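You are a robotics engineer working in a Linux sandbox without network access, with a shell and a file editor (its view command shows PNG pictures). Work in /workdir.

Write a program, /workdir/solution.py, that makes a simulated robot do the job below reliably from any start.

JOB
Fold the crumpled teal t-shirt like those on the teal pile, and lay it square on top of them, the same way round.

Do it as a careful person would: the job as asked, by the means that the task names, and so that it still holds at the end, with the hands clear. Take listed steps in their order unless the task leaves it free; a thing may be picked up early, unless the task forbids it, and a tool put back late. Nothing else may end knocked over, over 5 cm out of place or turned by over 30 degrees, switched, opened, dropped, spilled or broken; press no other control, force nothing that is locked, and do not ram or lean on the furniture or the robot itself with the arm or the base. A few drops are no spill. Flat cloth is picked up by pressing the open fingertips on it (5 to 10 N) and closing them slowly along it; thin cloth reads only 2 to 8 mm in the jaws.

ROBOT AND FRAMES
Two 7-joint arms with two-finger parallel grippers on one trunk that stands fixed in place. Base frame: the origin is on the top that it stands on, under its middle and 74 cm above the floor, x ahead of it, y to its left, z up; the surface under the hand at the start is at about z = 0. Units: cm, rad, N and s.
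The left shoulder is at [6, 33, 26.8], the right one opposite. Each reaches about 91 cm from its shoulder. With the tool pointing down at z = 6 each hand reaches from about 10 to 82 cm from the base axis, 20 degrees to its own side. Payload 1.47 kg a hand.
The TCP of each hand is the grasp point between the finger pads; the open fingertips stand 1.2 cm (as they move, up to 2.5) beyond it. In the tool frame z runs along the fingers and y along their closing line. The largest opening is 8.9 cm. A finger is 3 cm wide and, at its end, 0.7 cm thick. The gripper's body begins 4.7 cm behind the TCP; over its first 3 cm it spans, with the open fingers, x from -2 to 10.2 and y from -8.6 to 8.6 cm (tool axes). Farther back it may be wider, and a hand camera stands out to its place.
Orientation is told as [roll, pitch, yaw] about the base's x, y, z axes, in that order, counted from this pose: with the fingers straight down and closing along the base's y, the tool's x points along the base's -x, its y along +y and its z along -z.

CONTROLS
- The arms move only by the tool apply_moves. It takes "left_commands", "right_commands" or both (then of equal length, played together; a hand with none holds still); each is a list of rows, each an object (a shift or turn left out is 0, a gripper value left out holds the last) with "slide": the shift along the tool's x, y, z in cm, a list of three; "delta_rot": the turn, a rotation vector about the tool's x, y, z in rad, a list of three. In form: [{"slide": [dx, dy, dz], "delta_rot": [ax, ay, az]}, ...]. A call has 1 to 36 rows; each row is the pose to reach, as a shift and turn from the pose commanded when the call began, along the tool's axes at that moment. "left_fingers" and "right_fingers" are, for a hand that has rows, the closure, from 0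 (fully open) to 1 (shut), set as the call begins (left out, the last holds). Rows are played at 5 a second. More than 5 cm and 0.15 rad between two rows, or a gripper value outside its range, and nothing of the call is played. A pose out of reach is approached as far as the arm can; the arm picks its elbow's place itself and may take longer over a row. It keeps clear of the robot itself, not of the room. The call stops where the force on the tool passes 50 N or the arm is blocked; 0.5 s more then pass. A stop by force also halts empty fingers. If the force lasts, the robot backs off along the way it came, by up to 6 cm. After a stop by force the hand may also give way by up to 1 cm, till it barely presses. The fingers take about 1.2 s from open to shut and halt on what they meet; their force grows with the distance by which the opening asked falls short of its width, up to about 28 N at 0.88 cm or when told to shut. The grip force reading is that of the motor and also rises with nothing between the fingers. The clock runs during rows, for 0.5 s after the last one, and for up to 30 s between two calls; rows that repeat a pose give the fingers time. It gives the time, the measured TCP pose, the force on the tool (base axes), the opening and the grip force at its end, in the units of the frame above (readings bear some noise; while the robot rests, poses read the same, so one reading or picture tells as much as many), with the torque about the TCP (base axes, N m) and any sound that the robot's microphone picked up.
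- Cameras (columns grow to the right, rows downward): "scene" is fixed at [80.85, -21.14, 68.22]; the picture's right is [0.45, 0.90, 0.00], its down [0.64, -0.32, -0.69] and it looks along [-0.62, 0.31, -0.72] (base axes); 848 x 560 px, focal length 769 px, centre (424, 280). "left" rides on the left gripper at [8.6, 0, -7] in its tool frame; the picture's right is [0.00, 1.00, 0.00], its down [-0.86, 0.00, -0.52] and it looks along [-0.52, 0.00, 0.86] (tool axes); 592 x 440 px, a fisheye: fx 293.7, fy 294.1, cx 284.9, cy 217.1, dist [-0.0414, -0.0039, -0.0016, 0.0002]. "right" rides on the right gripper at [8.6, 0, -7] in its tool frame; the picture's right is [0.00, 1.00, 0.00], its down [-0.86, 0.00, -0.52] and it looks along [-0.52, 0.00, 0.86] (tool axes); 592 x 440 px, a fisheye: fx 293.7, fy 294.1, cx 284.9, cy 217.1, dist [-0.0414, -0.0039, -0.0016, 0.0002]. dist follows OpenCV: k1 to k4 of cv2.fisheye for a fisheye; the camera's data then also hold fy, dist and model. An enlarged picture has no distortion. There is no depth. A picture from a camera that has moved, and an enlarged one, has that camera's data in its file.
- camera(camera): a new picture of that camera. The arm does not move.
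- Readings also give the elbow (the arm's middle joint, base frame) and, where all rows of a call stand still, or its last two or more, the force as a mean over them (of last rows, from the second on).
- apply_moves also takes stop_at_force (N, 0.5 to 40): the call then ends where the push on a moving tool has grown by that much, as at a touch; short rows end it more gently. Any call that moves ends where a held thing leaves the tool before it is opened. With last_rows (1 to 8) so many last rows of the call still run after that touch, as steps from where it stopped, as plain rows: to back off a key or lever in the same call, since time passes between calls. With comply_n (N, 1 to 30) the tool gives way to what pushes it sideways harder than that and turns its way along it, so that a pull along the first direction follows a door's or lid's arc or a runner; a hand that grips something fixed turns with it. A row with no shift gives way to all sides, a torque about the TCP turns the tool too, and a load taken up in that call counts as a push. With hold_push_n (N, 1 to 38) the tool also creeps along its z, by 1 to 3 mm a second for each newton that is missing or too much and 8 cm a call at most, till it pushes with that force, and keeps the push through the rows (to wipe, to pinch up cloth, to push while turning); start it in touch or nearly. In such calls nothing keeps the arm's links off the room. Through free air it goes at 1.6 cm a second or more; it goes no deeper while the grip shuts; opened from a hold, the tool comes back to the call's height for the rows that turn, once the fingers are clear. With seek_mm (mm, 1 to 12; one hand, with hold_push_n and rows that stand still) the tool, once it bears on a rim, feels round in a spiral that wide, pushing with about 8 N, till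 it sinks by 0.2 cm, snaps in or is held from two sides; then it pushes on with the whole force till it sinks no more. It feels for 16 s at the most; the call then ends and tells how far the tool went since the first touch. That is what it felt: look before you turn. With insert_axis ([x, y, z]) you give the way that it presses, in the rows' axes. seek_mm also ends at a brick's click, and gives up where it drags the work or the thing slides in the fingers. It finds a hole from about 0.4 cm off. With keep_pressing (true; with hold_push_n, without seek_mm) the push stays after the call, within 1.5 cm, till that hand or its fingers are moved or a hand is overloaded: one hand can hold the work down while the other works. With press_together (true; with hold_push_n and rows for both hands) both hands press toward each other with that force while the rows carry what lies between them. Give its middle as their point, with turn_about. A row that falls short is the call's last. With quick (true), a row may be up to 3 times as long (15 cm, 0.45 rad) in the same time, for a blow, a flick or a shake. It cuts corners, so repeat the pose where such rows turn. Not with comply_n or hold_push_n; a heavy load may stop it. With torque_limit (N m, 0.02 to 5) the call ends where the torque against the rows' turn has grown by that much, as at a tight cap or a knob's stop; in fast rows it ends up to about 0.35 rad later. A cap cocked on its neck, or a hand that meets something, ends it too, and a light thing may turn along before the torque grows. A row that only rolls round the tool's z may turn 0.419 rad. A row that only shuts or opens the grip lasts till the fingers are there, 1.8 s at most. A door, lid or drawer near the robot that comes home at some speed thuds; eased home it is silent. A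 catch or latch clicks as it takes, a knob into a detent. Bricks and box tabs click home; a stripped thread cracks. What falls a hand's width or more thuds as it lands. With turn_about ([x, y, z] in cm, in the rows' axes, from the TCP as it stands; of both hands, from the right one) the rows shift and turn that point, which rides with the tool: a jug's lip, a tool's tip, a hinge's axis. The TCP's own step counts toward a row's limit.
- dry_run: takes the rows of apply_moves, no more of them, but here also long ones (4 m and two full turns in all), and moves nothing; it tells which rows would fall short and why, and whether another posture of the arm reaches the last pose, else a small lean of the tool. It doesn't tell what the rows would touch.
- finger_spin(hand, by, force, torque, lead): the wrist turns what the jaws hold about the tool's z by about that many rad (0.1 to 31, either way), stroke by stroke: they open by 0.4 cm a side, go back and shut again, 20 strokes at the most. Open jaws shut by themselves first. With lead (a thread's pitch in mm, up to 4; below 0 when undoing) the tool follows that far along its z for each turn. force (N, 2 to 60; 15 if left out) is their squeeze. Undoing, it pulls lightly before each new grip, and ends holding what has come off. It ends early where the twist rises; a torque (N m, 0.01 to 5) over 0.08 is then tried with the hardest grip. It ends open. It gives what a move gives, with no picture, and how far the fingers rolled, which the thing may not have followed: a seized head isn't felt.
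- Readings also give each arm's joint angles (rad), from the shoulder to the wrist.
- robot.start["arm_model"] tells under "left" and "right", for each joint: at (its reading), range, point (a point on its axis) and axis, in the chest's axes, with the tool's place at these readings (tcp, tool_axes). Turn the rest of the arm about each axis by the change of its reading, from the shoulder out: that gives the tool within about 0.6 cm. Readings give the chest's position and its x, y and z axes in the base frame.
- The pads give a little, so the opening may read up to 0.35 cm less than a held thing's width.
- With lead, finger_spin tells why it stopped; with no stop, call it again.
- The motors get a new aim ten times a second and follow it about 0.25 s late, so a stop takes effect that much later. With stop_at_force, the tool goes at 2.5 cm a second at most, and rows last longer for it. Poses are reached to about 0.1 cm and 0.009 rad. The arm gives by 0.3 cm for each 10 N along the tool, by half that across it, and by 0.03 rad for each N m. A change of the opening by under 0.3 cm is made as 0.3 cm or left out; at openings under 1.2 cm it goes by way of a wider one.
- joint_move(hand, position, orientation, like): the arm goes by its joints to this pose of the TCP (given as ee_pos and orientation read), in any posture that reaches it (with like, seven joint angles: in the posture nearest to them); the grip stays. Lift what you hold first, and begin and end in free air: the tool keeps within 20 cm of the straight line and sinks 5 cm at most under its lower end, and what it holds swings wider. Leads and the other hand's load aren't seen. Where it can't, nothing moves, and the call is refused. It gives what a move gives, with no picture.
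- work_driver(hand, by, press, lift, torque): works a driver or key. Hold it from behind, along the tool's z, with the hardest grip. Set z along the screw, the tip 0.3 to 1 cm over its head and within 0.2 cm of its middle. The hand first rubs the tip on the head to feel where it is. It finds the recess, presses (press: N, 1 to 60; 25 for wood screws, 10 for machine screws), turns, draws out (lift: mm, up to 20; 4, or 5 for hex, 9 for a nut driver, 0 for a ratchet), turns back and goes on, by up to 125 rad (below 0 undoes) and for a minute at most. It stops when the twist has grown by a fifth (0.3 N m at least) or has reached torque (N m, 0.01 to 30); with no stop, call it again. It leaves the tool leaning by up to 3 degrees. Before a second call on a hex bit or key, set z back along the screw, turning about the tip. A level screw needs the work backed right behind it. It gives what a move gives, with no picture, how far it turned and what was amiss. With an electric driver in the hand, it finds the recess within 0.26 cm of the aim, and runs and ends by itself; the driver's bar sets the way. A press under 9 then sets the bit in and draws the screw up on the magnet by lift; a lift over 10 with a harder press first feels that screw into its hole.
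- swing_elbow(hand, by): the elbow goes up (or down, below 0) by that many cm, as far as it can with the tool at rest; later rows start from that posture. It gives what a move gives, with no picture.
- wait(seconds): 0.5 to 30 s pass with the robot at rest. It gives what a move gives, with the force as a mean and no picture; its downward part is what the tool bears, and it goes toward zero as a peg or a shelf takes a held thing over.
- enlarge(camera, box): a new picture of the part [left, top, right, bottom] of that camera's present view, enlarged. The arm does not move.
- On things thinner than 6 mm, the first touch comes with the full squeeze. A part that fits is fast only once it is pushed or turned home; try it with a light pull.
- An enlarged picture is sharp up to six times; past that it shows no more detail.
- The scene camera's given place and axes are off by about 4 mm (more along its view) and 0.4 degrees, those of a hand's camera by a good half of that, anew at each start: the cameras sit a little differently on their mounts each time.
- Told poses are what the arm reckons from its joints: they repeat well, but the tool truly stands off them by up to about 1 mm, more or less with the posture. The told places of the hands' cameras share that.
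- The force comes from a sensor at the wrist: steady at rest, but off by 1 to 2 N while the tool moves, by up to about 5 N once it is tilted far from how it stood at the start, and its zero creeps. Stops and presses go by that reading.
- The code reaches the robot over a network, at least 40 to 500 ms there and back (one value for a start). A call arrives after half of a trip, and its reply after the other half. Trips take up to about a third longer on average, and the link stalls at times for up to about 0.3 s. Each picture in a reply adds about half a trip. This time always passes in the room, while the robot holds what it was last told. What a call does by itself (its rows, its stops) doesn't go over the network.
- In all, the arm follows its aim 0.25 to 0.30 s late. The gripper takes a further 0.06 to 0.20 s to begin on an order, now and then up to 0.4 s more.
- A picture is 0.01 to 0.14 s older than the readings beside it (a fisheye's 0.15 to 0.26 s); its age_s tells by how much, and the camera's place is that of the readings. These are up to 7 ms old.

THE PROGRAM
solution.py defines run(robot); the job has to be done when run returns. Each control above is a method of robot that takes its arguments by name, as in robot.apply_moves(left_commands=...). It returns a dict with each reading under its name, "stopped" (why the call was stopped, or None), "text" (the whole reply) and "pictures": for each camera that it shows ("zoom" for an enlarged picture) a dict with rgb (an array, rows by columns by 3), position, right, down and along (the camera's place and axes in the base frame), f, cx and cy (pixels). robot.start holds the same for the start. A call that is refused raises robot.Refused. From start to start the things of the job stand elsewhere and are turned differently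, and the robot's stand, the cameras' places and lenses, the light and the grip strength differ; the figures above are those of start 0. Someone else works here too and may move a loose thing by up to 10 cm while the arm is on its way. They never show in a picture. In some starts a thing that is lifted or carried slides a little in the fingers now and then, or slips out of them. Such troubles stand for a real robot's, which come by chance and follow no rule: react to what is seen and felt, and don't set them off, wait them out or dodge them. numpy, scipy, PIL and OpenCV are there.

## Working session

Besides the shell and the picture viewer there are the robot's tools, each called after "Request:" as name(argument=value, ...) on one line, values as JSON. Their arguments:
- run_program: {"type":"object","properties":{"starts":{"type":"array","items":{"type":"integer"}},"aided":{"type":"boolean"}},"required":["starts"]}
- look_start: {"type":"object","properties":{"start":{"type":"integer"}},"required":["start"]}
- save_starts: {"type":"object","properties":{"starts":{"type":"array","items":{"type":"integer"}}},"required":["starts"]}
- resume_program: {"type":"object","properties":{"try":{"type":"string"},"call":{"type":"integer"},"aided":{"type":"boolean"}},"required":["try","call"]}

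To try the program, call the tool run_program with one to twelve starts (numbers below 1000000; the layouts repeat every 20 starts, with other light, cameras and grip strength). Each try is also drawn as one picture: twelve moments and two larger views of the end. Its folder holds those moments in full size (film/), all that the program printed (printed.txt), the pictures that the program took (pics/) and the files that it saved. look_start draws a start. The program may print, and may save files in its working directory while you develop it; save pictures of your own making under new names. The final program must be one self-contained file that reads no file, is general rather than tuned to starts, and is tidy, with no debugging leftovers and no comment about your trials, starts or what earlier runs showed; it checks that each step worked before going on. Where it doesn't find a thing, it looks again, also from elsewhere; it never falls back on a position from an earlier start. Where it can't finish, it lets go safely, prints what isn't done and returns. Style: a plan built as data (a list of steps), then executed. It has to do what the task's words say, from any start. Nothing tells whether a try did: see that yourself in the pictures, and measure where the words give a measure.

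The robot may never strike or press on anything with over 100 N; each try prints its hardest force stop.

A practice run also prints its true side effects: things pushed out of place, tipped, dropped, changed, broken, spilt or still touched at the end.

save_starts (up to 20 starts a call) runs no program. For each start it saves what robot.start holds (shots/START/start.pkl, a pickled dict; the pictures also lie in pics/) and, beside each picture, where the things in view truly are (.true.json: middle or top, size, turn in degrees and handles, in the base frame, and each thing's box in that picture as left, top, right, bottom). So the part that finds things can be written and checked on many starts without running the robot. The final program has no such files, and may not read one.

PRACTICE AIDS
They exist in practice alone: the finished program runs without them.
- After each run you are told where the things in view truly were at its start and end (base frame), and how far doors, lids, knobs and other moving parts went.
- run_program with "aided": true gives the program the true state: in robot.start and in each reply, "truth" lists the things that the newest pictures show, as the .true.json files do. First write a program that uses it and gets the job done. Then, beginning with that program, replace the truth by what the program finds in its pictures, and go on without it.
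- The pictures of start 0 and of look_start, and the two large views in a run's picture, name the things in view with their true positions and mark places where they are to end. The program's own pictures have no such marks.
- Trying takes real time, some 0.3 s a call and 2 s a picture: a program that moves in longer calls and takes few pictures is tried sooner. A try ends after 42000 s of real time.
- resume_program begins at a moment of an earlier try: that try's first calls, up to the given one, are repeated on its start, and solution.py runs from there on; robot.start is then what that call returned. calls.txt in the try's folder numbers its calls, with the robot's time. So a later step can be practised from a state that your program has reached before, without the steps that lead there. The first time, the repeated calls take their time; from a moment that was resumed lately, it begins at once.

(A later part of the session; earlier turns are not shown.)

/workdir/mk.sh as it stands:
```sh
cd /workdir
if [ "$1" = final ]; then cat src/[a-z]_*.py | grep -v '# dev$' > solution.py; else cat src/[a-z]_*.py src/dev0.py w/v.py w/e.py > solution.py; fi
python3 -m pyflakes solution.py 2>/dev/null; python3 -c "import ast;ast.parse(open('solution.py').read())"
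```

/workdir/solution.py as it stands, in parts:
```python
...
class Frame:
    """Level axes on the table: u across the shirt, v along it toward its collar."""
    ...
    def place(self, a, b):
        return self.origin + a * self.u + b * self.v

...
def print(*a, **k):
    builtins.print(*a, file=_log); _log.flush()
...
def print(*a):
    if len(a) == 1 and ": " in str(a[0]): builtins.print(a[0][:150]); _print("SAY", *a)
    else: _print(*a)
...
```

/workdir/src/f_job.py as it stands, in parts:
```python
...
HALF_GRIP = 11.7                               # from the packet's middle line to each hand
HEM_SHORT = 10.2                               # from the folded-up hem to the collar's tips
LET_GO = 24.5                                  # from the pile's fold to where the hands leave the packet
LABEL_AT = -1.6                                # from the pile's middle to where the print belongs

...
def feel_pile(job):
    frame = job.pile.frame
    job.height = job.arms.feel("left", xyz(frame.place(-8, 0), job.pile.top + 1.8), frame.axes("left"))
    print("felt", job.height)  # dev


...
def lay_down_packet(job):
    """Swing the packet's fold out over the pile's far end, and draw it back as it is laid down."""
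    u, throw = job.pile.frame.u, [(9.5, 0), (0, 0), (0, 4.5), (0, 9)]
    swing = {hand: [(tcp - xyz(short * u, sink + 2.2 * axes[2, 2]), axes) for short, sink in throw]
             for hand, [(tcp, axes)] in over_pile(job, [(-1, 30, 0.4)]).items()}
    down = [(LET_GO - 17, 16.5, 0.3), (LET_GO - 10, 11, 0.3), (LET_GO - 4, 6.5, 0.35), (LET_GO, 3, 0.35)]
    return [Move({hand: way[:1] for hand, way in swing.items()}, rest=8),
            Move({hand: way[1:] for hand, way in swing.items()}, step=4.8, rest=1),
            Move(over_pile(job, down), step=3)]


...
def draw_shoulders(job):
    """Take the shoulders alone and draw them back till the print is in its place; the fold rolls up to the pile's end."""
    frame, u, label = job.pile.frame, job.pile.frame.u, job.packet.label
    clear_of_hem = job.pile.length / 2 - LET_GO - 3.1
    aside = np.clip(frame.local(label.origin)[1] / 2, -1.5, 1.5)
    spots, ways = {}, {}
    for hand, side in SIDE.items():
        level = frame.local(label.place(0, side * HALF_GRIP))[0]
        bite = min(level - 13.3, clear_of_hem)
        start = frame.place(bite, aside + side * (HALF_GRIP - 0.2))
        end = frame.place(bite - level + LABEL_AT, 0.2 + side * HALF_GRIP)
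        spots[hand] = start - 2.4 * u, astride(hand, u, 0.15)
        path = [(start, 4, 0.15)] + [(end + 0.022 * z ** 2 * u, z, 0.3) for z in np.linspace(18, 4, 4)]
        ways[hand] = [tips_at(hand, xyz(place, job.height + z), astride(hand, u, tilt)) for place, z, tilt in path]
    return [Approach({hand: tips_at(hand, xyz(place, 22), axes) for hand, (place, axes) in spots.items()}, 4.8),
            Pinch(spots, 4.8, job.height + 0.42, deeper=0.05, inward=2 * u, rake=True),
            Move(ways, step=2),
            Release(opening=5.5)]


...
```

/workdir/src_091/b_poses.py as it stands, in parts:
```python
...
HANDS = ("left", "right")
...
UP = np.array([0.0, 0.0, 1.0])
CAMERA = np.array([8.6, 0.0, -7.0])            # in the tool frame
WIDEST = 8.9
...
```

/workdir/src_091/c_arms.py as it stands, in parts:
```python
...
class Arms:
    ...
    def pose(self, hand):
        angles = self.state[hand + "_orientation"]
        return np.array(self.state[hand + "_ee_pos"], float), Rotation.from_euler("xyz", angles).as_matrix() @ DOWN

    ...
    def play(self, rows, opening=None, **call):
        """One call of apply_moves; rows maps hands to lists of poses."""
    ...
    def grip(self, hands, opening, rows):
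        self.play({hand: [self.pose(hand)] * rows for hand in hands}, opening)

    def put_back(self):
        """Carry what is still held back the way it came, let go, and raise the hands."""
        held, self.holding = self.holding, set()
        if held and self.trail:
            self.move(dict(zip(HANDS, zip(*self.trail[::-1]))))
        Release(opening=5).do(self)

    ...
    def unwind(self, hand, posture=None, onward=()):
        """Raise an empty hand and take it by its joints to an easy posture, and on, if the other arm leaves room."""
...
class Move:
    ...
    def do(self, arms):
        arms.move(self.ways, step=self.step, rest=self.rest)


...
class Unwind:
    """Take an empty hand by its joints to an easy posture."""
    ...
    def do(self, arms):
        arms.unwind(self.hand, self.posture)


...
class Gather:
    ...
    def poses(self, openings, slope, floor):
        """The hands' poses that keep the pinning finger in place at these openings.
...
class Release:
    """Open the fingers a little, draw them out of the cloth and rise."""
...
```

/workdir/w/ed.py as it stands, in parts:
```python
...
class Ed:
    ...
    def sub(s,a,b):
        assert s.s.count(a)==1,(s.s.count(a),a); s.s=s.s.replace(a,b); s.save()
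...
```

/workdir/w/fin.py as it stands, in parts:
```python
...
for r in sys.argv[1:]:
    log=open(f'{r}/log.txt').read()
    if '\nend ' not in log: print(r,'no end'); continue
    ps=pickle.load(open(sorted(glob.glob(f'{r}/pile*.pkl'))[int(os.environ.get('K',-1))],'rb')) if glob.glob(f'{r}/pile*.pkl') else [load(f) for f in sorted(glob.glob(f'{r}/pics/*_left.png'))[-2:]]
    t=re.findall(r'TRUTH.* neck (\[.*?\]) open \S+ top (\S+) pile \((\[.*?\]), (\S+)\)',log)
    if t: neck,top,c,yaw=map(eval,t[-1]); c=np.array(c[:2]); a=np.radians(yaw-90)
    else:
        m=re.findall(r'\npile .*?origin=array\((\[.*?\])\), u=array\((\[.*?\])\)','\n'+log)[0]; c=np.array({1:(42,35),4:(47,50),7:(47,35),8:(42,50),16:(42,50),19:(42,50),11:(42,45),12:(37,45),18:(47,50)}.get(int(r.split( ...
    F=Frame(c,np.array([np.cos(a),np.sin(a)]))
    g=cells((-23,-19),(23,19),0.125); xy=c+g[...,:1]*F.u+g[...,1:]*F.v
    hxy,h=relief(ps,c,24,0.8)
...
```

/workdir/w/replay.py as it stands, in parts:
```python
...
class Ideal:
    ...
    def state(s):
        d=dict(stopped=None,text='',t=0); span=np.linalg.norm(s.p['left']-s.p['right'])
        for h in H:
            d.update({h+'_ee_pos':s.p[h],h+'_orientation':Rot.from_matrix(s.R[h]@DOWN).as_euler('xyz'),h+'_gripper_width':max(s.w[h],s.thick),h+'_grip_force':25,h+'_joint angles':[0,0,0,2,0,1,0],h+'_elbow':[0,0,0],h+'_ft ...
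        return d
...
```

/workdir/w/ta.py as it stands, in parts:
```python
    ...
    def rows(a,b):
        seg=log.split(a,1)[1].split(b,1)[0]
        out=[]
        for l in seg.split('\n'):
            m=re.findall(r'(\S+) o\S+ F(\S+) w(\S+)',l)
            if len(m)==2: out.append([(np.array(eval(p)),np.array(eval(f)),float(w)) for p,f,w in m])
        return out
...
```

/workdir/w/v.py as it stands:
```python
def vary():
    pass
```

```bash
cd /workdir/w && cat > x.py <<'E'
from ed import Ed
f=Ed('f_job.py')
f.sub("LET_GO = 24.5 ","LET_GO = 25.8 ")
f.sub("LABEL_AT = -1.6 ","LABEL_AT = -0.8 ")
f.sub("end = frame.place(bite - level + LABEL_AT, 0.2 + side * HALF_GRIP)","end = frame.place(bite - level + LABEL_AT - slack, 0.2 + side * HALF_GRIP)")
f.sub("    clear_of_hem = job.pile.length / 2 - LET_GO - 3.1\n","    clear_of_hem, slack = job.pile.length / 2 - LET_GO - 3.1, 1.1\n")
f.sub("""    frame = job.pile.frame
    path = [(-6.7, 11.7, 4.2, 0.2), (-6.7, 10.5, 3.6, 0.15), (-10.5, 10.5, 3.2, 0.05), (-14, 10.5, 2.6, 0), (-15, 10.5, 9, 0)]
""","""    frame = Frame(job.pile.frame.place(job.pile.length / 2 - LET_GO, 0), job.pile.frame.u)
    path = [(0, HALF_GRIP, 4.2, 0.2), (0, 10.5, 3.6, 0.15), (-3.7, 10.5, 3.2, 0.05), (-7.1, 10.5, 2.6, 0), (-8, 10.5, 9, 0)]
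""")
f.sub("down = [(LET_GO - 17, 16.5, 0.3), (LET_GO - 10, 11, 0.3), (LET_GO - 4, 6.5, 0.35), (LET_GO, 3, 0.35)]",
      "down = [(LET_GO - 17, 16.5, 0.3), (LET_GO - 10, 11, 0.3), (LET_GO - 4, 6.5, 0.35), (LET_GO, 3, 0.35)]")
E
python3 x.py; cd ..; sh mk.sh final; sed -n 28,60p solution.py; sed -n 170,325p solution.py; awk 'length>125 {print NR": "$0}' solution.py
```

```text
# ------------------------------------------------------------------ poses
HANDS = ("left", "right")
SIDE = {"left": 1, "right": -1}
SHOULDER = {hand: np.array([6.0, 33.0 * side, 26.8]) for hand, side in SIDE.items()}
EASY_POSTURE = {"left": [0.5, -0.4, -0.1, 2.1, 0.2, 1.3, -1.2], "right": [0.2, -0.4, -0.2, 2.1, 0.0, 1.5, -1.5]}
REACHING_ACROSS = [-0.4, -0.3, -0.2, 2.0, 0.0, 1.4, -2.0]      # the left arm's posture for work on the right
DOWN = np.diag([-1.0, 1.0, -1.0])              # the tool's axes at zero roll, pitch and yaw
UP = np.array([0.0, 0.0, 1.0])
CAMERA = np.array([8.6, 0.0, -7.0])            # in the tool frame
WIDEST = 8.9
TIPS = 2.5                                     # shut fingertips beyond the TCP
WRIST = 24.7                                   # behind the TCP
ARM = 62.5                                     # from shoulder to wrist, nearly straight
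HAND_BALLS = np.array([[0, 0, 0, 3], [0, 3, -8, 4.5], [0, -3, -8, 4.5], [*CAMERA, 2.3], [0, 0, -17, 5.5]])   # x, y, z, radius


def unit(v):
    return np.asarray(v, float) / np.linalg.norm(v)


def left_of(v):
    return np.array([-v[1], v[0]])


def heading(v):
    return np.arctan2(v[1], v[0])


def xyz(xy, z):
    return np.array([xy[0], xy[1], z], float)




BASE = Frame(np.zeros(2), np.array([1.0, 0.0]))


# ------------------------------------------------------------------ arms
class Arms:
    """The robot's controls in terms of base-frame poses, with a watch on what the hands hold."""

    def __init__(self, robot):
        self.robot = robot
        self.state = robot.start
        self.holding = set()
        self.trail = []                        # both hands' poses since the cloth was taken

    def pose(self, hand):
        angles = self.state[hand + "_orientation"]
        return np.array(self.state[hand + "_ee_pos"], float), Rotation.from_euler("xyz", angles).as_matrix() @ DOWN

    def tips(self, hand):
        tcp, axes = self.pose(hand)
        return tcp + TIPS * axes[:, 2]

    def span(self):
        return np.linalg.norm(self.tips("left") - self.tips("right"))

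    def has_cloth(self, hand):
        return self.state[hand + "_gripper_width"] > 0.02

    def play(self, rows, opening=None, **call):
        """One call of apply_moves; rows maps hands to lists of poses."""
        poses = [rows.get(hand) or [self.pose(hand)] * max(map(len, rows.values())) for hand in HANDS]
        gap_now = hand_gap(*map(self.pose, HANDS))
        if min(map(hand_gap, *poses)) < min(0.5, gap_now - 0.1):
            raise Trouble("the hands would meet")
        for hand, way in rows.items():
            tcp, axes = self.pose(hand)
            call[hand + "_commands"] = [{"slide": (axes.T @ (p - tcp)).tolist(),
                                         "delta_rot": Rotation.from_matrix(axes.T @ r).as_rotvec().tolist()} for p, r in way]
            if opening is not None:
                call[hand + "_fingers"] = 1 - opening / WIDEST
        self.trail = self.trail + [tuple(map(self.pose, HANDS))] if self.holding else []
        self.state = self.robot.apply_moves(**call)
        if self.holding and not self.state["stopped"]:
            self.trail += list(zip(*poses))[1::2]
        lost = {hand for hand in self.holding if not self.has_cloth(hand)}
        self.holding -= lost
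        if lost:
            raise Trouble("the cloth slipped out of the " + " and ".join(sorted(lost)) + " hand")
        if self.state["stopped"]:
            raise Trouble("a move was stopped: " + str(self.state["stopped"]))

    def move(self, ways, opening=None, step=4.5, rest=0):
        """Take the hands through their lists of poses; a row that falls short is passed over."""
        misses = 0
        while True:
            rows = rows_through({hand: self.pose(hand) for hand in ways}, ways, step)
            rows = {hand: way + way[-1:] * rest for hand, way in rows.items()}
            count = len(next(iter(rows.values())))
            self.play({hand: way[:36] for hand, way in rows.items()}, opening)
            done = min(count, 36)
            if "out of reach" in self.state["text"]:
                misses += 1
                off = np.max([[np.linalg.norm(p - self.pose(hand)[0]) for p, _ in way[:36]] for hand, way in rows.items()], 0)
                done = len(off) - np.argmin(off[::-1])
                if off.min() > 3 or misses > 5:
                    raise OutOfReach("a pose is out of reach")
            if done >= count - rest:
                return
            ways = {hand: way[done:count - rest] for hand, way in rows.items()}
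            opening, step = None, step + 0.1

    def grip(self, hands, opening, rows):
        self.play({hand: [self.pose(hand)] * rows for hand in hands}, opening)

    def put_back(self):
        """Carry what is still held back the way it came, let go, and raise the hands."""
        held, self.holding = self.holding, set()
        if held and self.trail:
            self.move(dict(zip(HANDS, zip(*self.trail[::-1]))))
        Release(opening=5).do(self)

    def withdraw(self):
        """End with empty hands clear of the work, as far as the arms still can."""
        for step in (self.put_back, lambda: self.grip(HANDS, WIDEST, 4), lambda: self.unwind("left"), lambda: self.unwind("right")):
            with suppress(Trouble, self.robot.Refused):
                step()

    def unwind(self, hand, posture=None, onward=()):
        """Raise an empty hand and take it by its joints to an easy posture, and on, if the other arm leaves room."""
        tcp, axes = self.pose(hand)
        way = tcp[:2] - SHOULDER[hand][:2]
        place = SHOULDER[hand][:2] + unit(way) * np.clip(np.linalg.norm(way), 35, 55)
        with suppress(Trouble):
            if tcp[2] < 24:
                self.move({hand: [(xyz(tcp, 26), axes)]})
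        with suppress(self.robot.Refused):
            for tcp, axes in [(xyz(place, 32), BASE.axes(hand)), *onward]:
                self.state = self.robot.joint_move(hand=hand, position=tcp.tolist(), like=posture or EASY_POSTURE[hand],
                                                   orientation=Rotation.from_matrix(axes @ DOWN).as_euler("xyz").tolist())

    def approach(self, poses, opening=None):
        """Take empty hands to poses in free air; an arm that winds up on the way goes there again by its joints."""
        ways = {hand: [pose] for hand, pose in poses.items()}
        with suppress(OutOfReach):
            self.move(ways, opening, rest=1)
        stuck = [hand for hand in poses if max(abs(np.array(self.state[hand + "_joint angles"][::2])) - (2.6, 2.6, 2.9, 2.9)) > 0]
        for hand in stuck:
            self.unwind(hand, onward=[(xyz(poses[hand][0], max(poses[hand][0][2], 20)), poses[hand][1])])
        if any(np.linalg.norm(tcp - self.pose(hand)[0]) > 0.5 for hand, (tcp, _) in poses.items()):
            self.move(ways, rest=1)

    def awkward(self, hand):
        joints = self.state[hand + "_joint angles"]
        return abs(joints[1]) > 1.2 or abs(joints[2]) > 1.2 or abs(joints[4]) > 1.6 or not 0 < joints[5] < 2.6

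    def feel(self, hand, point, axes):
        """The height of what lies a little below a point."""
        self.move({hand: [tips_at(hand, point + rise * UP, axes) for rise in (8, 0)]}, 0)
        self.play({hand: [self.pose(hand)] * 20}, hold_push_n=4)
        height = self.tips(hand)[2] + 0.1
        self.move({hand: [tips_at(hand, point + 15 * UP, axes)]})
        return height

    def picture(self, hand):
        return self.robot.camera(camera=hand)["pictures"][hand]

    def close_up(self, hand, point, half):
        """An enlarged picture of what lies within `half` of a point."""
        whole = self.picture(hand)
        u, v = project(whole, point)
        size = half * whole["f"] / np.linalg.norm(point - whole["position"])
        box = np.clip([u - size, v - size, u + size, v + size], 0, whole["rgb"].shape[1::-1] * 2)
        return self.robot.enlarge(camera=hand, box=box.astype(int).tolist())["pictures"]["zoom"]

    def hover(self, spots, frame, height=38):
        """Hold the open hands' cameras over places on the table, as near as they reach."""
        poses = {}
        for hand, spot in spots.items():
            if self.awkward(hand):
                self.unwind(hand)
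            axes = lean(frame.axes(hand), -SIDE[hand] * frame.v, 0.35)
            tcp = xyz(spot - (axes @ CAMERA)[:2], height)
            while strain(hand, tcp, axes) > ARM - 1:
                tcp = tcp - xyz(unit((tcp - SHOULDER[hand])[:2]), 0)
            poses[hand] = tcp, axes
        self.approach(poses, WIDEST)

    def look(self, spots, frame):
        self.hover(spots, frame)
        return [self.picture(hand) for hand in spots]


# ------------------------------------------------------------------ steps
@dataclass
class Move:
42: HAND_BALLS = np.array([[0, 0, 0, 3], [0, 3, -8, 4.5], [0, -3, -8, 4.5], [*CAMERA, 2.3], [0, 0, -17, 5.5]])   # x, y, z, radius
233:                 off = np.max([[np.linalg.norm(p - self.pose(hand)[0]) for p, _ in way[:36]] for hand, way in rows.items()], 0)
254:         for step in (self.put_back, lambda: self.grip(HANDS, WIDEST, 4), lambda: self.unwind("left"), lambda: self.unwind("right")):
276:         stuck = [hand for hand in poses if max(abs(np.array(self.state[hand + "_joint angles"][::2])) - (2.6, 2.6, 2.9, 2.9)) > 0]
379:             arms.play({hand: [(tcp + rise * UP, axes) for rise in (2.5, 0)] for hand, (tcp, axes) in poses.items()}, stop_at_force=20)
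470:                 arms.move({hand: [(tcp - 4 * axes[:, 2] + rise * UP, axes) for rise in (0.5, 8)] for hand, (tcp, axes) in poses.items()})
```

```bash
cd /workdir && sed -n '/== lay_down_packet/,$p' runs/091_start332/log.txt | sed -E 's/ (g|e)[-0-9][^ ]*//g' | cut -c1-230; sed -n '/== tip_collar/,$p' runs/091_start339/log.txt | sed -E 's/ (g|e)[-0-9][^ ]*//g' | cut -c1-230 | head -16
```

```text
== lay_down_packet
#123 t=241 apply 46.0,56.3,37.8 o-0.40,0.00,1.57 F-0.4,-1.7,0.6 w0.83 j-1.6,1.6,2.5,1.9,-1.4,2.1,-1.2 | 45.2,32.1,36.6 o-0.82,-0.29,1.81 F0.3,1.4,-0.4 w0.77 j1.5,0.6,-0.5,1.3,-0.3,0.6,2.8
#124 t=243 apply 55.4,56.4,28.9 o-0.40,0.00,1.57 F-0.1,-1.6,0.1 w0.83 j-1.5,1.7,2.3,1.9,-1.6,1.9,-1.2 | 54.7,32.0,27.5 o-0.82,-0.29,1.80 F0.2,1.7,-0.8 w0.77 j1.3,0.8,-0.4,1.1,-0.2,0.5,2.7
#125 t=246 apply 30.1,56.4,8.8 o-0.36,-0.00,1.57 F1.2,-1.5,1.5 w0.88 j-2.8,1.7,1.7,2.8,-1.5,1.4,-1.6 | 30.1,33.1,9.1 o-0.33,0.07,1.76 F1.3,1.1,0.6 w0.77 j1.5,0.9,-0.3,1.1,-0.1,1.0,2.8
== tip_collar_back
#126 t=248 apply 30.1,56.5,8.8 o-0.36,-0.00,1.57 F-0.2,-0.5,0.6 w5.0 j-2.8,1.7,1.7,2.8,-1.5,1.4,-1.6 | 30.1,33.0,8.9 o-0.32,0.06,1.76 F0.2,0.1,0.1 w5.0 j1.5,0.9,-0.3,1.1,-0.1,1.0,2.8
#127 t=252 apply 22.9,55.2,15.3 o0.00,0.00,1.57 F-0.4,-0.1,0.2 w5.0 j-2.7,1.5,2.1,2.7,-1.1,1.8,-1.5 | 22.8,34.2,15.2 o-0.01,-0.02,1.77 F0.1,0.1,0.3 w5.0 j1.4,0.9,-0.1,0.9,0.1,1.3,2.7
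== see_packet
#128 t=254 apply 22.9,55.2,15.3 o0.00,0.00,1.57 F-0.5,-0.1,0.5 w5.0 j-2.7,1.5,2.1,2.7,-1.1,1.8,-1.5 | 38.4,5.1,30.1 o0.00,0.00,1.77 F-0.1,0.2,0.0 w5.0 j1.1,0.1,-0.2,1.7,0.0,1.3,2.2
#129 t=256 apply 22.8,55.2,26.0 o0.00,0.00,1.57 F-0.3,-0.2,0.5 w5.0 j-2.6,1.4,2.3,2.4,-0.9,1.9,-1.5 | 38.4,5.1,30.1 o-0.00,0.00,1.77 F0.0,0.4,-0.2 w5.0 j1.1,0.1,-0.2,1.7,0.0,1.3,2.2
#130 t=261 joint 27.1,60.9,32.0 o0.00,0.00,1.58 F-0.3,-0.2,0.6 w5.0 j0.3,-0.8,-0.8,2.2,-0.6,1.6,-1.9 | 38.4,5.2,30.1 o-0.00,0.00,1.77 F-0.2,0.5,0.1 w5.0 j1.1,0.1,-0.2,1.7,0.0,1.3,2.2
#131 t=263 apply 32.8,54.3,38.0 o-0.00,0.35,1.56 F-0.4,-0.4,1.0 w8.87 j0.5,-0.6,-1.0,1.8,-0.2,1.8,-1.9 | 38.4,5.1,30.1 o-0.00,0.00,1.77 F0.1,0.3,0.0 w5.0 j1.1,0.1,-0.2,1.7,0.0,1.3,2.2
#133 t=265 apply 42.8,54.4,37.9 o-0.00,0.35,1.57 F0.1,-0.4,0.7 w8.87 j1.0,-0.3,-1.5,1.6,-0.0,1.7,-2.0 | 38.4,5.2,30.1 o-0.00,0.00,1.77 F0.1,0.4,0.0 w5.0 j1.1,0.1,-0.2,1.7,0.0,1.3,2.2
label [3.22 0.53] -2.6 abs [3.59 0.52]
== follow_pile
dragged 0.0
== draw_shoulders
#135 t=270 apply 25.0,56.5,24.6 o-0.14,0.00,1.57 F0.0,-0.5,0.0 w4.79 j0.1,-1.0,-0.8,2.6,-0.6,1.3,-1.9 | 24.9,33.4,24.5 o-0.18,-0.04,1.77 F0.1,0.4,0.1 w4.73 j1.4,0.7,-0.1,1.0,-0.1,1.3,2.7
#136 t=272 apply 25.0,56.5,11.8 o-0.15,-0.00,1.57 F-0.3,0.1,0.7 w4.79 j0.1,-0.9,-1.1,2.8,-0.9,0.9,-1.9 | 24.8,33.4,11.8 o-0.11,0.03,1.77 F0.2,0.2,0.0 w4.73 j1.4,0.9,-0.1,1.0,-0.0,1.2,2.7
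#137 t=275 apply 25.1,56.5,6.8 o-0.15,-0.00,1.57 F-0.2,0.1,1.3 w4.79 j0.2,-0.8,-1.3,2.8,-1.0,0.7,-1.8 | 25.0,33.5,6.9 o-0.11,0.02,1.77 F0.4,0.7,3.4 w4.73 j1.4,0.9,-0.1,1.1,-0.0,1.1,2.7
#138 t=277 apply 27.4,56.4,7.0 o-0.15,-0.00,1.57 F-1.5,-0.1,4.2 w0.24 j0.3,-0.7,-1.3,2.8,-1.0,0.7,-1.8 | 27.1,33.7,7.2 o-0.11,0.01,1.77 F-1.8,1.5,6.8 w0.24 j1.4,1.0,-0.1,1.0,-0.0,1.1,2.7
#139 t=282 apply 21.8,56.7,9.9 o-0.29,0.00,1.57 F0.1,-0.2,0.6 w0.24 j-0.1,-1.1,-1.3,2.9,-1.0,0.9,-2.0 | 23.4,33.0,9.7 o-0.04,0.02,1.77 F0.3,0.8,0.7 w0.24 j1.4,0.9,-0.1,1.1,0.0,1.2,2.7
#140 t=284 apply 21.8,56.6,10.0 o-0.30,0.00,1.57 F-0.1,-0.1,0.4 w5.47 j-0.1,-1.1,-1.3,2.9,-1.0,0.9,-2.0 | 23.3,33.0,9.6 o-0.04,0.03,1.77 F0.3,0.3,0.3 w5.53 j1.4,0.9,-0.1,1.1,0.0,1.2,2.7
#141 t=286 apply 20.6,56.6,21.8 o-0.30,0.00,1.57 F-0.1,0.1,0.6 w5.47 j-0.2,-1.3,-0.9,2.7,-0.7,1.3,-2.1 | 23.2,33.0,21.4 o-0.04,0.03,1.77 F0.0,0.5,0.3 w5.53 j1.4,0.9,-0.1,0.8,0.0,1.5,2.7
== check_square
#142 t=290 apply 20.6,56.6,21.8 o-0.30,0.00,1.57 F-0.2,0.2,0.9 w5.47 j-0.2,-1.3,-0.9,2.7,-0.7,1.3,-2.1 | 38.4,5.2,30.1 o0.00,0.00,1.77 F0.2,0.3,0.1 w5.53 j1.1,0.1,-0.2,1.7,0.0,1.3,2.2
#143 t=291 apply 20.6,56.6,26.0 o-0.30,0.00,1.57 F-0.5,-0.2,0.5 w5.47 j-0.1,-1.3,-0.8,2.6,-0.6,1.4,-2.0 | 38.4,5.2,30.1 o0.00,0.00,1.77 F0.4,0.3,0.1 w5.53 j1.1,0.1,-0.2,1.7,0.0,1.3,2.2
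#144 t=292 joint 24.4,62.8,32.0 o0.00,0.00,1.57 F-0.1,-0.1,0.4 w5.47 j0.3,-0.8,-0.9,2.2,-0.6,1.6,-2.0 | 38.4,5.1,30.1 o0.00,0.00,1.77 F0.4,0.4,0.0 w5.53 j1.1,0.1,-0.2,1.7,0.0,1.3,2.2
#145 t=294 apply 32.8,54.4,38.0 o-0.01,0.35,1.57 F-0.1,-0.2,0.6 w8.87 j0.5,-0.6,-1.0,1.8,-0.2,1.8,-1.9 | 38.4,5.1,30.1 o0.00,0.00,1.77 F0.4,0.3,0.1 w5.53 j1.1,0.1,-0.2,1.7,0.0,1.3,2.2
#147 t=296 apply 42.7,54.4,38.0 o0.00,0.35,1.58 F0.0,-0.4,0.5 w8.87 j1.0,-0.3,-1.5,1.6,-0.0,1.7,-2.0 | 38.4,5.1,30.1 o0.00,0.00,1.77 F0.2,0.5,-0.1 w5.53 j1.1,0.1,-0.2,1.7,0.0,1.3,2.2
label [-0.52  0.62] 3.1 abs [-0.14  0.62]
end 
== tip_collar_back
#121 t=196 apply 34.7,61.8,8.9 o-0.35,0.01,1.57 F0.0,-0.1,-0.2 w5.0 j-2.5,1.7,1.7,2.5,-1.5,1.4,-1.6 | 34.6,38.0,8.7 o-0.45,-0.08,1.75 F-0.2,-0.2,0.0 w5.0 j1.6,1.2,-0.7,0.9,0.4,0.9,2.6
#122 t=198 apply 27.4,60.5,15.3 o0.00,-0.01,1.57 F0.5,0.0,-0.1 w5.0 j-2.5,1.5,2.0,2.5,-1.2,1.7,-1.5 | 27.2,38.8,15.2 o-0.12,-0.23,1.79 F0.1,0.2,-0.3 w5.0 j1.6,1.0,-0.5,1.0,0.5,1.0,2.4
== see_packet
#123 t=202 apply 27.4,60.5,15.3 o0.00,-0.01,1.57 F0.4,-0.1,0.0 w5.0 j-2.5,1.5,2.0,2.5,-1.2,1.7,-1.5 | 38.5,6.0,30.1 o-0.00,0.00,1.77 F0.2,0.0,0.0 w5.0 j1.6,0.1,-0.8,1.7,0.1,1.3,2.2
#124 t=203 apply 27.4,60.5,26.0 o0.00,-0.01,1.57 F0.2,0.2,0.5 w5.0 j-2.4,1.3,2.2,2.3,-1.0,1.9,-1.6 | 38.5,6.1,30.1 o-0.00,0.00,1.77 F0.1,-0.1,-0.1 w5.0 j1.6,0.1,-0.8,1.7,0.1,1.3,2.2
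#125 t=207 joint 27.4,60.6,32.0 o0.00,0.00,1.57 F0.3,0.1,0.1 w5.0 j0.3,-0.8,-0.8,2.2,-0.5,1.6,-1.9 | 38.5,6.1,30.1 o-0.00,0.00,1.77 F0.0,0.0,-0.2 w5.0 j1.6,0.1,-0.8,1.7,0.1,1.3,2.2
#126 t=209 apply 37.4,59.6,38.1 o-0.01,0.35,1.56 F0.3,0.1,-0.1 w8.88 j0.9,-0.4,-1.4,1.6,-0.1,1.8,-2.0 | 38.5,6.0,30.1 o-0.00,0.00,1.77 F0.1,-0.1,-0.1 w5.0 j1.6,0.1,-0.8,1.7,0.1,1.3,2.2
#128 t=210 joint 37.4,59.6,32.0 o0.00,0.00,1.57 F0.2,0.7,-0.1 w8.88 j0.4,-0.4,-0.9,2.0,-0.3,1.4,-2.0 | 38.5,6.0,30.1 o-0.00,0.00,1.77 F0.2,0.1,-0.2 w5.0 j1.6,0.1,-0.8,1.7,0.1,1.3,2.2
#129 t=212 apply 47.5,59.6,38.0 o-0.00,0.34,1.57 F0.5,0.2,0.6 w8.88 j0.0,0.4,-1.1,1.2,0.6,2.0,-2.5 | 38.6,6.1,30.1 o-0.00,0.00,1.77 F0.4,-0.1,0.0 w5.0 j1.6,0.1,-0.8,1.7,0.1,1.3,2.2
label [ 3.14 -0.93] 0.6 abs [ 3.57 -1.08]
== follow_pile
dragged 0.0
== draw_shoulders
#131 t=215 apply 29.5,60.8,24.6 o-0.15,0.01,1.58 F0.5,0.4,0.0 w4.76 j0.1,-0.7,-0.8,2.4,-0.4,1.1,-2.1 | 29.5,37.3,24.5 o-0.28,-0.20,1.77 F0.1,-0.7,0.0 w4.68 j1.6,0.9,-0.6,0.9,0.4,1.1,2.5
#132 t=217 apply 29.6,61.0,11.9 o-0.15,0.00,1.57 F0.0,-0.2,-0.2 w4.76 j0.2,-0.5,-1.2,2.6,-0.5,0.7,-2.1 | 29.8,37.6,12.0 o-0.14,-0.15,1.77 F0.1,-0.5,0.1 w4.68 j1.5,1.0,-0.5,0.9,0.5,1.1,2.5
```

```bash
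cd /workdir/w && cat > x.py <<'E'
from ed import Ed
b=Ed('b_poses.py')
b.sub("HAND_BALLS = np.array([[0, 0, 0, 3], [0, 3, -8, 4.5], [0, -3, -8, 4.5], [*CAMERA, 2.3], [0, 0, -17, 5.5]])   # x, y, z, radius",
"""WOUND_UP = (2.6, 2.6, 2.9, 2.9)                # of the four rolling joints
HAND_BALLS = np.array([[0, 0, 0, 3], [0, 3, -8, 4.5], [0, -3, -8, 4.5],      # the hand's shape: x, y, z, radius
                       [*CAMERA, 2.3], [0, 0, -17, 5.5]])""")
c=Ed('c_arms.py')
c.sub("""                off = np.max([[np.linalg.norm(p - self.pose(hand)[0]) for p, _ in way[:36]] for hand, way in rows.items()], 0)
""","""                off = np.max([[np.linalg.norm(p - self.pose(hand)[0]) for p, _ in way[:36]]
                              for hand, way in rows.items()], 0)
""")
c.sub("""        for step in (self.put_back, lambda: self.grip(HANDS, WIDEST, 4), lambda: self.unwind("left"), lambda: self.unwind("right")):
            with suppress(Trouble, self.robot.Refused):
                step()
""","""        with suppress(Trouble, self.robot.Refused):
            self.put_back()
        for step in (Release(opening=WIDEST, rise=False), Unwind("left"), Unwind("right")):
            with suppress(Trouble, self.robot.Refused):
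                step.do(self)
""")
c.sub("""if max(abs(np.array(self.state[hand + "_joint angles"][::2])) - (2.6, 2.6, 2.9, 2.9)) > 0]""","""if (np.abs(self.state[hand + "_joint angles"][::2]) > WOUND_UP).any()]""")
c.sub("""            arms.play({hand: [(tcp + rise * UP, axes) for rise in (2.5, 0)] for hand, (tcp, axes) in poses.items()}, stop_at_force=20)
""","""            arms.play({hand: [(tcp + rise * UP, axes) for rise in (2.5, 0)] for hand, (tcp, axes) in poses.items()},
                      stop_at_force=20)
""")
c.sub("""for rise in (0.5, 8)] for hand, (tcp, axes) in poses.items()})""","""for rise in (0.5, 8)]
                           for hand, (tcp, axes) in poses.items()})""")
E
python3 x.py; cd ..; sh mk.sh final; python3 - <<'E'
s=open('/workdir/w/fin.py').read()
s=s.replace("    log=open(f'{r}/log.txt').read()\n    if '\\nend ' not in log: print(r,'no end'); continue\n","    log=open(f'{r}/log.txt').read() if os.path.exists(f'{r}/log.txt') else ''\n    if 'Gave up' in open(f'{r}/printed.txt').read(): print(r,'no end'); continue\n")
s=s.replace("m=re.findall(r'\\npile .*?origin=array\\((\\[.*?\\])\\), u=array\\((\\[.*?\\])\\)','\\n'+log)[0]; ","")
open('/workdir/w/fin.py','w').write(s)
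E
python3 w/fin.py runs/091_start328; python3 w/replay.py runs/091_start332 runs/091_start332/solution.py solution.py; grep -n "dev\|print(" solution.py; rm -rf src_092; cp -r src src_092
```

```text
091_start328 u -18.0..20.0 (38.0) v -14.2..16.4 (30.6) fill 0.88 h [5.  6.4 7.6] top 0 neck None
fold the near side in: the sides are not folded in
Gave up: the shirt does not lie spread out face down. Not done: fold the near side in; turn the sleeve in; bring the hem within reach; fold the hem up
fold the near side in: the sides are not folded in
Gave up: the shirt does not lie spread out face down. Not done: fold the near side in; turn the sleeve in; bring the hem within reach; fold the hem up; lay the shirt on the pile; draw it square.
54 54
549:    def nearest_with_print(self, place):
647:        blob = TopView(self.pics, z).nearest_with_print(self.frame.origin)
787:            blob = view.nearest_with_print(frame.origin)
1211:                print(f"{self.name}: {flaw}")
1215:                print(f"{self.name}: {trouble}")
1244:            print(f"Gave up: {trouble}. Not done: " + "; ".join(stage.name for stage in PLAN[done:]) + ".")
```

```bash
cd /workdir; python3 w/replay.py runs/091_start328 runs/091_start328/solution.py solution.py; sed -n '/== take_far_side/,/== check_strip/p' runs/091_start332/log.txt | grep -o "^==.*\| w[0-9.]* " | tr -d '\n'
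```

```text
95 95
79 ('move', 13) 14 [34.6 61.8  9.  34.5 38.   9. ] [-1.3   0.    0.   -1.29 -0.    0.  ] 0.02
80 ('move', 4) 4 [34.6 61.8  9.  34.5 38.   9. ] [-1.3   0.    0.   -1.29 -0.    0.  ] 0.02
81 ('move', 11) 11 [27.3 60.6 15.4 27.1 39.  15.3] [-1.1   0.    0.   -1.08  0.04  0.01] 0.18
82 ('move', 9) 9 [27.3 60.6 15.4 38.5  6.  30. ] [-1.1  0.   0.  -0.   0.   0. ] 0.0
85 ('move', 9) 9 [29.6 61.6 24.5 29.4 37.9 24.3] [-1.3   0.    0.   -1.29 -0.    0.  ] 0.04
86 ('move', 4) 4 [29.7 61.6 12.  29.7 38.1 12.2] [-1.3   0.    0.   -1.31  0.04 -0.01] 0.2
87 ('move', 2) 2 [29.7 61.6  7.  29.7 38.1  7.2] [-1.3   0.    0.   -1.31  0.04 -0.01] 0.2
88 ('move', 6) 6 [32.1 61.6  7.1 32.1 38.1  7.2] [-1.3   0.    0.   -1.31  0.04 -0.01] 0.2
89 ('move', 18) 18 [26.4 62.  10.3 26.  38.4 10.4] [-1.6   0.    0.   -1.45  0.05  0.02] 0.61
90 ('move', 4) 4 [26.4 62.  10.3 26.  38.4 10.4] [-1.6   0.    0.   -1.45  0.05  0.02] 0.61
91 ('move', 3) 3 [25.3 62.  22.1 25.3 38.2 22.3] [-1.6   0.    0.   -1.22  0.13  0.06] 0.61
92 ('move', 8) 9 [25.3 62.  22.1 38.5  6.  30. ] [-1.6  0.   0.  -0.   0.   0. ] 0.0
== take_far_side w4.44  w4.35  w4.44  w4.35  w0.41  w0.53  w0.41  w0.48  w0.41  w0.48  w0.41  w0.48  w0.41  w0.48  w0.41  w0.48 == lay_again w0.41  w0.48  w3.08  w3.08  w3.08  w3.08 == check_laid w8.87  w8.87 == fold_near_side w4.35  w4.44  w4.35  w4.44  w0.48  w0.0  w0.48  w0.0  w0.48  w4.0  w0.48  w4.91  w0.48  w4.96  w0.48  w0.2  w0.44  w0.2  w3.04  w3.13  w3.04  w3.13 == check_strip
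```

```bash
cd /workdir; sh mk.sh final; md5sum solution.py; ls runs | tail -1
```

```text
4227dee72a204255e1b3af201b350771  solution.py
091_start344
```

Request:
run_program(starts=[346,347,348,349,350,351,352,353,354,355,356,358])

```text
start 346: the program ran to its end; ended at 267 s after 144 calls; force stops 0; side effects: none; picture: runs/092_start346/film.png
truly, at the start (base frame, cm): teal t-shirt middle [49.4, -3.4, 2.0], its own corners (two of the hem, then the upper outer ends) [[62.5, -1.5, 0.2], [58.3, 1.5, 0.2], [57.7, -1.7, 0.5], [53.1, 2.7, 6.8]], the middle of its top edge [45.8, -27.9, 0.8], 26% lying open; folded teal t-shirt middle [47.0, 45.0, 2.9], turned 91.0 degrees; folded teal t-shirt middle [46.4, 45.7, 0.9], turned 89.0 degrees
truly, at the end (base frame, cm): teal t-shirt middle [49.6, 44.8, 5.2], its own corners (two of the hem, then the upper outer ends) [[36.1, 38.8, 4.4], [37.8, 58.8, 4.5], [47.0, 47.8, 4.4], [40.6, 46.9, 5.0]], the middle of its top edge [31.3, 45.1, 4.1], 30% lying open; folded teal t-shirt middle [47.0, 45.0, 2.9], turned 91.0 degrees; folded teal t-shirt middle [46.4, 45.7, 0.9], turned 89.0 degrees

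start 347: the program ran to its end; ended at 252 s after 144 calls; force stops 0; side effects: none; picture: runs/092_start347/film.png
truly, at the start (base frame, cm): teal t-shirt middle [49.2, -9.0, 2.0], its own corners (two of the hem, then the upper outer ends) [[62.4, -8.9, 0.2], [58.7, -5.4, 0.2], [57.7, -8.5, 0.5], [53.7, -3.5, 6.8]], the middle of its top edge [42.3, -32.8, 0.8], 26% lying open; folded teal t-shirt middle [47.0, 35.0, 2.9], turned 91.0 degrees; folded teal t-shirt middle [46.4, 35.7, 0.9], turned 89.0 degrees
truly, at the end (base frame, cm): teal t-shirt middle [47.1, 33.8, 5.2], its own corners (two of the hem, then the upper outer ends) [[29.8, 27.1, 5.0], [34.0, 38.8, 5.2], [45.9, 32.1, 4.5], [41.9, 39.5, 5.3]], the middle of its top edge [29.8, 35.0, 4.1], 28% lying open; folded teal t-shirt middle [47.0, 35.0, 2.9], turned 91.0 degrees; folded teal t-shirt middle [46.4, 35.7, 0.9], turned 89.0 degrees

start 348: the program ran to its end; ended at 269 s after 153 calls; force stops 0; side effects: none; picture: runs/092_start348/film.png
truly, at the start (base frame, cm): teal t-shirt middle [43.0, 5.1, 2.0], its own corners (two of the hem, then the upper outer ends) [[55.2, 10.2, 0.2], [50.4, 12.1, 0.2], [50.7, 8.8, 0.5], [45.1, 11.9, 6.8]], the middle of its top edge [45.5, -19.5, 0.8], 26% lying open; folded teal t-shirt middle [42.0, 49.9, 2.9], turned 91.0 degrees; folded teal t-shirt middle [41.4, 50.7, 0.9], turned 89.0 degrees
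truly, at the end (base frame, cm): teal t-shirt middle [43.9, 49.9, 5.4], its own corners (two of the hem, then the upper outer ends) [[30.7, 42.0, 5.0], [33.0, 57.2, 4.6], [38.6, 53.9, 4.2], [34.9, 50.3, 4.9]], the middle of its top edge [25.6, 48.7, 4.1], 30% lying open; folded teal t-shirt middle [42.0, 49.9, 2.9], turned 91.0 degrees; folded teal t-shirt middle [41.4, 50.7, 0.9], turned 89.0 degrees
hang it smooth: the hem is curled
hang it smooth: the hem is curled

start 349: the program ran to its end; ended at 234 s after 139 calls; force stops 0; side effects: none; picture: runs/092_start349/film.png
truly, at the start (base frame, cm): teal t-shirt middle [47.6, -0.4, 2.0], its own corners (two of the hem, then the upper outer ends) [[60.8, -1.4, 0.2], [57.3, 2.5, 0.2], [56.1, -0.6, 0.5], [52.5, 4.7, 6.8]], the middle of its top edge [38.8, -23.5, 0.8], 26% lying open; folded teal t-shirt middle [47.0, 45.0, 2.9], turned 91.0 degrees; folded teal t-shirt middle [46.4, 45.7, 0.9], turned 89.0 degrees
truly, at the end (base frame, cm): teal t-shirt middle [49.9, 45.1, 5.4], its own corners (two of the hem, then the upper outer ends) [[37.9, 34.6, 4.1], [36.6, 56.6, 4.2], [48.3, 48.8, 4.7], [43.0, 44.8, 4.8]], the middle of its top edge [31.3, 44.9, 4.1], 31% lying open; folded teal t-shirt middle [47.0, 45.0, 2.9], turned 91.0 degrees; folded teal t-shirt middle [46.4, 45.7, 0.9], turned 89.0 degrees

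start 350: the program ran to its end; ended at 269 s after 138 calls; force stops 0; side effects: none; picture: runs/092_start350/film.png
truly, at the start (base frame, cm): teal t-shirt middle [45.5, -2.1, 2.0], its own corners (two of the hem, then the upper outer ends) [[58.3, 0.7, 0.2], [53.9, 3.4, 0.2], [53.7, 0.1, 0.5], [48.7, 4.2, 6.8]], the middle of its top edge [43.7, -26.8, 0.8], 26% lying open; folded teal t-shirt middle [47.0, 45.0, 2.9], turned 91.0 degrees; folded teal t-shirt middle [46.4, 45.7, 0.9], turned 89.0 degrees
truly, at the end (base frame, cm): teal t-shirt middle [49.3, 44.8, 5.1], its own corners (two of the hem, then the upper outer ends) [[36.3, 39.8, 4.4], [36.6, 55.3, 4.5], [45.6, 48.6, 4.4], [40.9, 48.2, 5.7]], the middle of its top edge [30.6, 44.9, 4.1], 31% lying open; folded teal t-shirt middle [47.0, 45.0, 2.9], turned 91.0 degrees; folded teal t-shirt middle [46.4, 45.7, 0.9], turned 89.0 degrees

start 351: the program ran to its end; ended at 315 s after 147 calls; force stops 0; side effects: none; picture: runs/092_start351/film.png
truly, at the start (base frame, cm): teal t-shirt middle [44.0, 2.6, 2.0], its own corners (two of the hem, then the upper outer ends) [[57.2, 3.2, 0.2], [53.3, 6.6, 0.2], [52.5, 3.5, 0.5], [48.2, 8.3, 6.8]], the middle of its top edge [38.1, -21.4, 0.8], 26% lying open; folded teal t-shirt middle [42.0, 44.9, 2.9], turned 91.0 degrees; folded teal t-shirt middle [41.4, 45.7, 0.9], turned 89.0 degrees
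truly, at the end (base frame, cm): teal t-shirt middle [42.8, 44.9, 5.3], its own corners (two of the hem, then the upper outer ends) [[26.9, 35.6, 5.6], [30.2, 51.9, 5.8], [38.5, 43.8, 4.5], [36.1, 49.6, 6.1]], the middle of its top edge [27.8, 45.3, 5.2], 28% lying open; folded teal t-shirt middle [42.0, 44.9, 2.9], turned 91.0 degrees; folded teal t-shirt middle [41.4, 45.7, 0.9], turned 89.0 degrees

start 352: the program ran to its end; ended at 269 s after 139 calls; force stops 0; side effects: none; picture: runs/092_start352/film.png
truly, at the start (base frame, cm): teal t-shirt middle [43.6, -1.8, 2.0], its own corners (two of the hem, then the upper outer ends) [[56.6, 0.2, 0.2], [52.4, 3.2, 0.2], [51.9, -0.1, 0.5], [47.2, 4.3, 6.8]], the middle of its top edge [40.2, -26.3, 0.8], 26% lying open; folded teal t-shirt middle [37.0, 44.9, 2.9], turned 91.0 degrees; folded teal t-shirt middle [36.4, 45.7, 0.9], turned 89.0 degrees
truly, at the end (base frame, cm): teal t-shirt middle [38.5, 44.4, 5.1], its own corners (two of the hem, then the upper outer ends) [[25.1, 37.6, 5.6], [25.4, 51.5, 4.6], [34.6, 46.8, 4.4], [29.1, 45.2, 4.5]], the middle of its top edge [20.2, 44.8, 4.1], 30% lying open; folded teal t-shirt middle [37.0, 44.9, 2.9], turned 91.0 degrees; folded teal t-shirt middle [36.4, 45.7, 0.9], turned 89.0 degrees

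start 353: the program ran to its end; ended at 263 s after 145 calls; force stops 0; side effects: none; picture: runs/092_start353/film.png
truly, at the start (base frame, cm): teal t-shirt middle [47.3, 2.7, 2.0], its own corners (two of the hem, then the upper outer ends) [[60.5, 3.3, 0.2], [56.6, 6.7, 0.1], [55.8, 3.6, 0.5], [51.5, 8.4, 6.8]], the middle of its top edge [41.4, -21.3, 0.8], 26% lying open
truly, at the end (base frame, cm): teal t-shirt middle [48.7, 44.6, 5.1], its own corners (two of the hem, then the upper outer ends) [[35.5, 38.8, 4.6], [35.4, 52.1, 4.7], [42.8, 45.2, 4.4], [41.0, 46.6, 5.7]], the middle of its top edge [30.9, 44.2, 4.1], 30% lying open; folded teal t-shirt middle [47.0, 45.0, 2.9], turned 91.0 degrees; folded teal t-shirt middle [46.4, 45.7, 0.9], turned 89.0 degrees

start 354: the program ran to its end; ended at 279 s after 150 calls; force stops 0; side effects: none; picture: runs/092_start354/film.png
truly, at the start (base frame, cm): teal t-shirt middle [45.1, -3.2, 2.0], its own corners (two of the hem, then the upper outer ends) [[56.9, 2.8, 0.2], [52.0, 4.3, 0.2], [52.5, 1.0, 0.5], [46.7, 3.7, 6.8]], the middle of its top edge [49.5, -27.5, 0.8], 26% lying open; folded teal t-shirt middle [47.0, 45.0, 2.9], turned 91.0 degrees
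truly, at the end (base frame, cm): teal t-shirt middle [48.5, 44.0, 5.3], its own corners (two of the hem, then the upper outer ends) [[35.6, 38.0, 4.5], [32.4, 56.2, 6.4], [46.5, 44.5, 4.4], [41.8, 46.5, 5.6]], the middle of its top edge [31.8, 41.9, 4.1], 29% lying open; folded teal t-shirt middle [47.0, 44.9, 2.9], turned 91.0 degrees; folded teal t-shirt middle [46.4, 45.7, 0.9], turned 89.0 degrees

start 355: the program ran to its end; ended at 335 s after 182 calls; force stops 0; side effects: none; picture: runs/092_start355/film.png
truly, at the start (base frame, cm): teal t-shirt middle [48.3, 0.2, 2.0], its own corners (two of the hem, then the upper outer ends) [[61.4, 2.3, 0.2], [57.1, 5.3, 0.2], [56.7, 2.0, 0.5], [51.9, 6.3, 6.8]], the middle of its top edge [45.2, -24.4, 0.8], 26% lying open; folded teal t-shirt middle [47.0, 45.0, 2.9], turned 91.0 degrees
truly, at the end (base frame, cm): teal t-shirt middle [51.3, 45.6, 5.2], its own corners (two of the hem, then the upper outer ends) [[39.3, 37.4, 4.7], [37.1, 52.8, 4.3], [50.5, 44.0, 4.4], [49.1, 46.2, 5.9]], the middle of its top edge [34.1, 44.5, 4.1], 28% lying open; folded teal t-shirt middle [47.0, 44.9, 2.9], turned 91.0 degrees; folded teal t-shirt middle [46.4, 45.7, 0.9], turned 89.0 degrees
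draw it square: the fingers did not catch the cloth
Gave up: the fingers did not catch the cloth. Not done: draw it square.

start 356: the program ran to its end; ended at 257 s after 146 calls; force stops 0; side effects: none; picture: runs/092_start356/film.png
truly, at the start (base frame, cm): teal t-shirt middle [44.3, 3.8, 2.0], its own corners (two of the hem, then the upper outer ends) [[56.9, 7.8, 0.2], [52.2, 10.1, 0.2], [52.3, 6.8, 0.5], [46.9, 10.3, 6.8]], the middle of its top edge [44.8, -21.0, 0.8], 26% lying open; folded teal t-shirt middle [42.0, 49.9, 2.9], turned 91.0 degrees; folded teal t-shirt middle [41.4, 50.7, 0.9], turned 89.0 degrees
truly, at the end (base frame, cm): teal t-shirt middle [43.4, 50.3, 5.2], its own corners (two of the hem, then the upper outer ends) [[29.7, 44.3, 4.8], [31.9, 56.7, 5.0], [39.4, 48.1, 4.6], [36.2, 56.4, 5.7]], the middle of its top edge [24.9, 49.9, 4.1], 29% lying open; folded teal t-shirt middle [42.0, 49.9, 2.9], turned 91.0 degrees; folded teal t-shirt middle [41.4, 50.7, 0.9], turned 89.0 degrees

start 358: the program ran to its end; ended at 250 s after 144 calls; force stops 0; side effects: none; picture: runs/092_start358/film.png
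truly, at the start (base frame, cm): teal t-shirt middle [48.4, 8.6, 2.0], its own corners (two of the hem, then the upper outer ends) [[61.6, 9.6, 0.2], [57.6, 12.9, 0.2], [56.8, 9.6, 0.5], [52.5, 14.3, 6.8]], the middle of its top edge [43.1, -15.6, 0.8], 26% lying open; folded teal t-shirt middle [47.0, 50.0, 2.9], turned 91.0 degrees; folded teal t-shirt middle [46.4, 50.7, 0.9], turned 89.0 degrees
truly, at the end (base frame, cm): teal t-shirt middle [49.4, 50.9, 5.3], its own corners (two of the hem, then the upper outer ends) [[35.2, 42.3, 4.6], [35.7, 57.6, 5.4], [47.1, 52.5, 4.7], [45.5, 52.5, 6.8]], the middle of its top edge [31.3, 49.2, 4.1], 30% lying open; folded teal t-shirt middle [47.0, 50.0, 2.9], turned 91.0 degrees; folded teal t-shirt middle [46.4, 50.7, 0.9], turned 89.0 degrees
```

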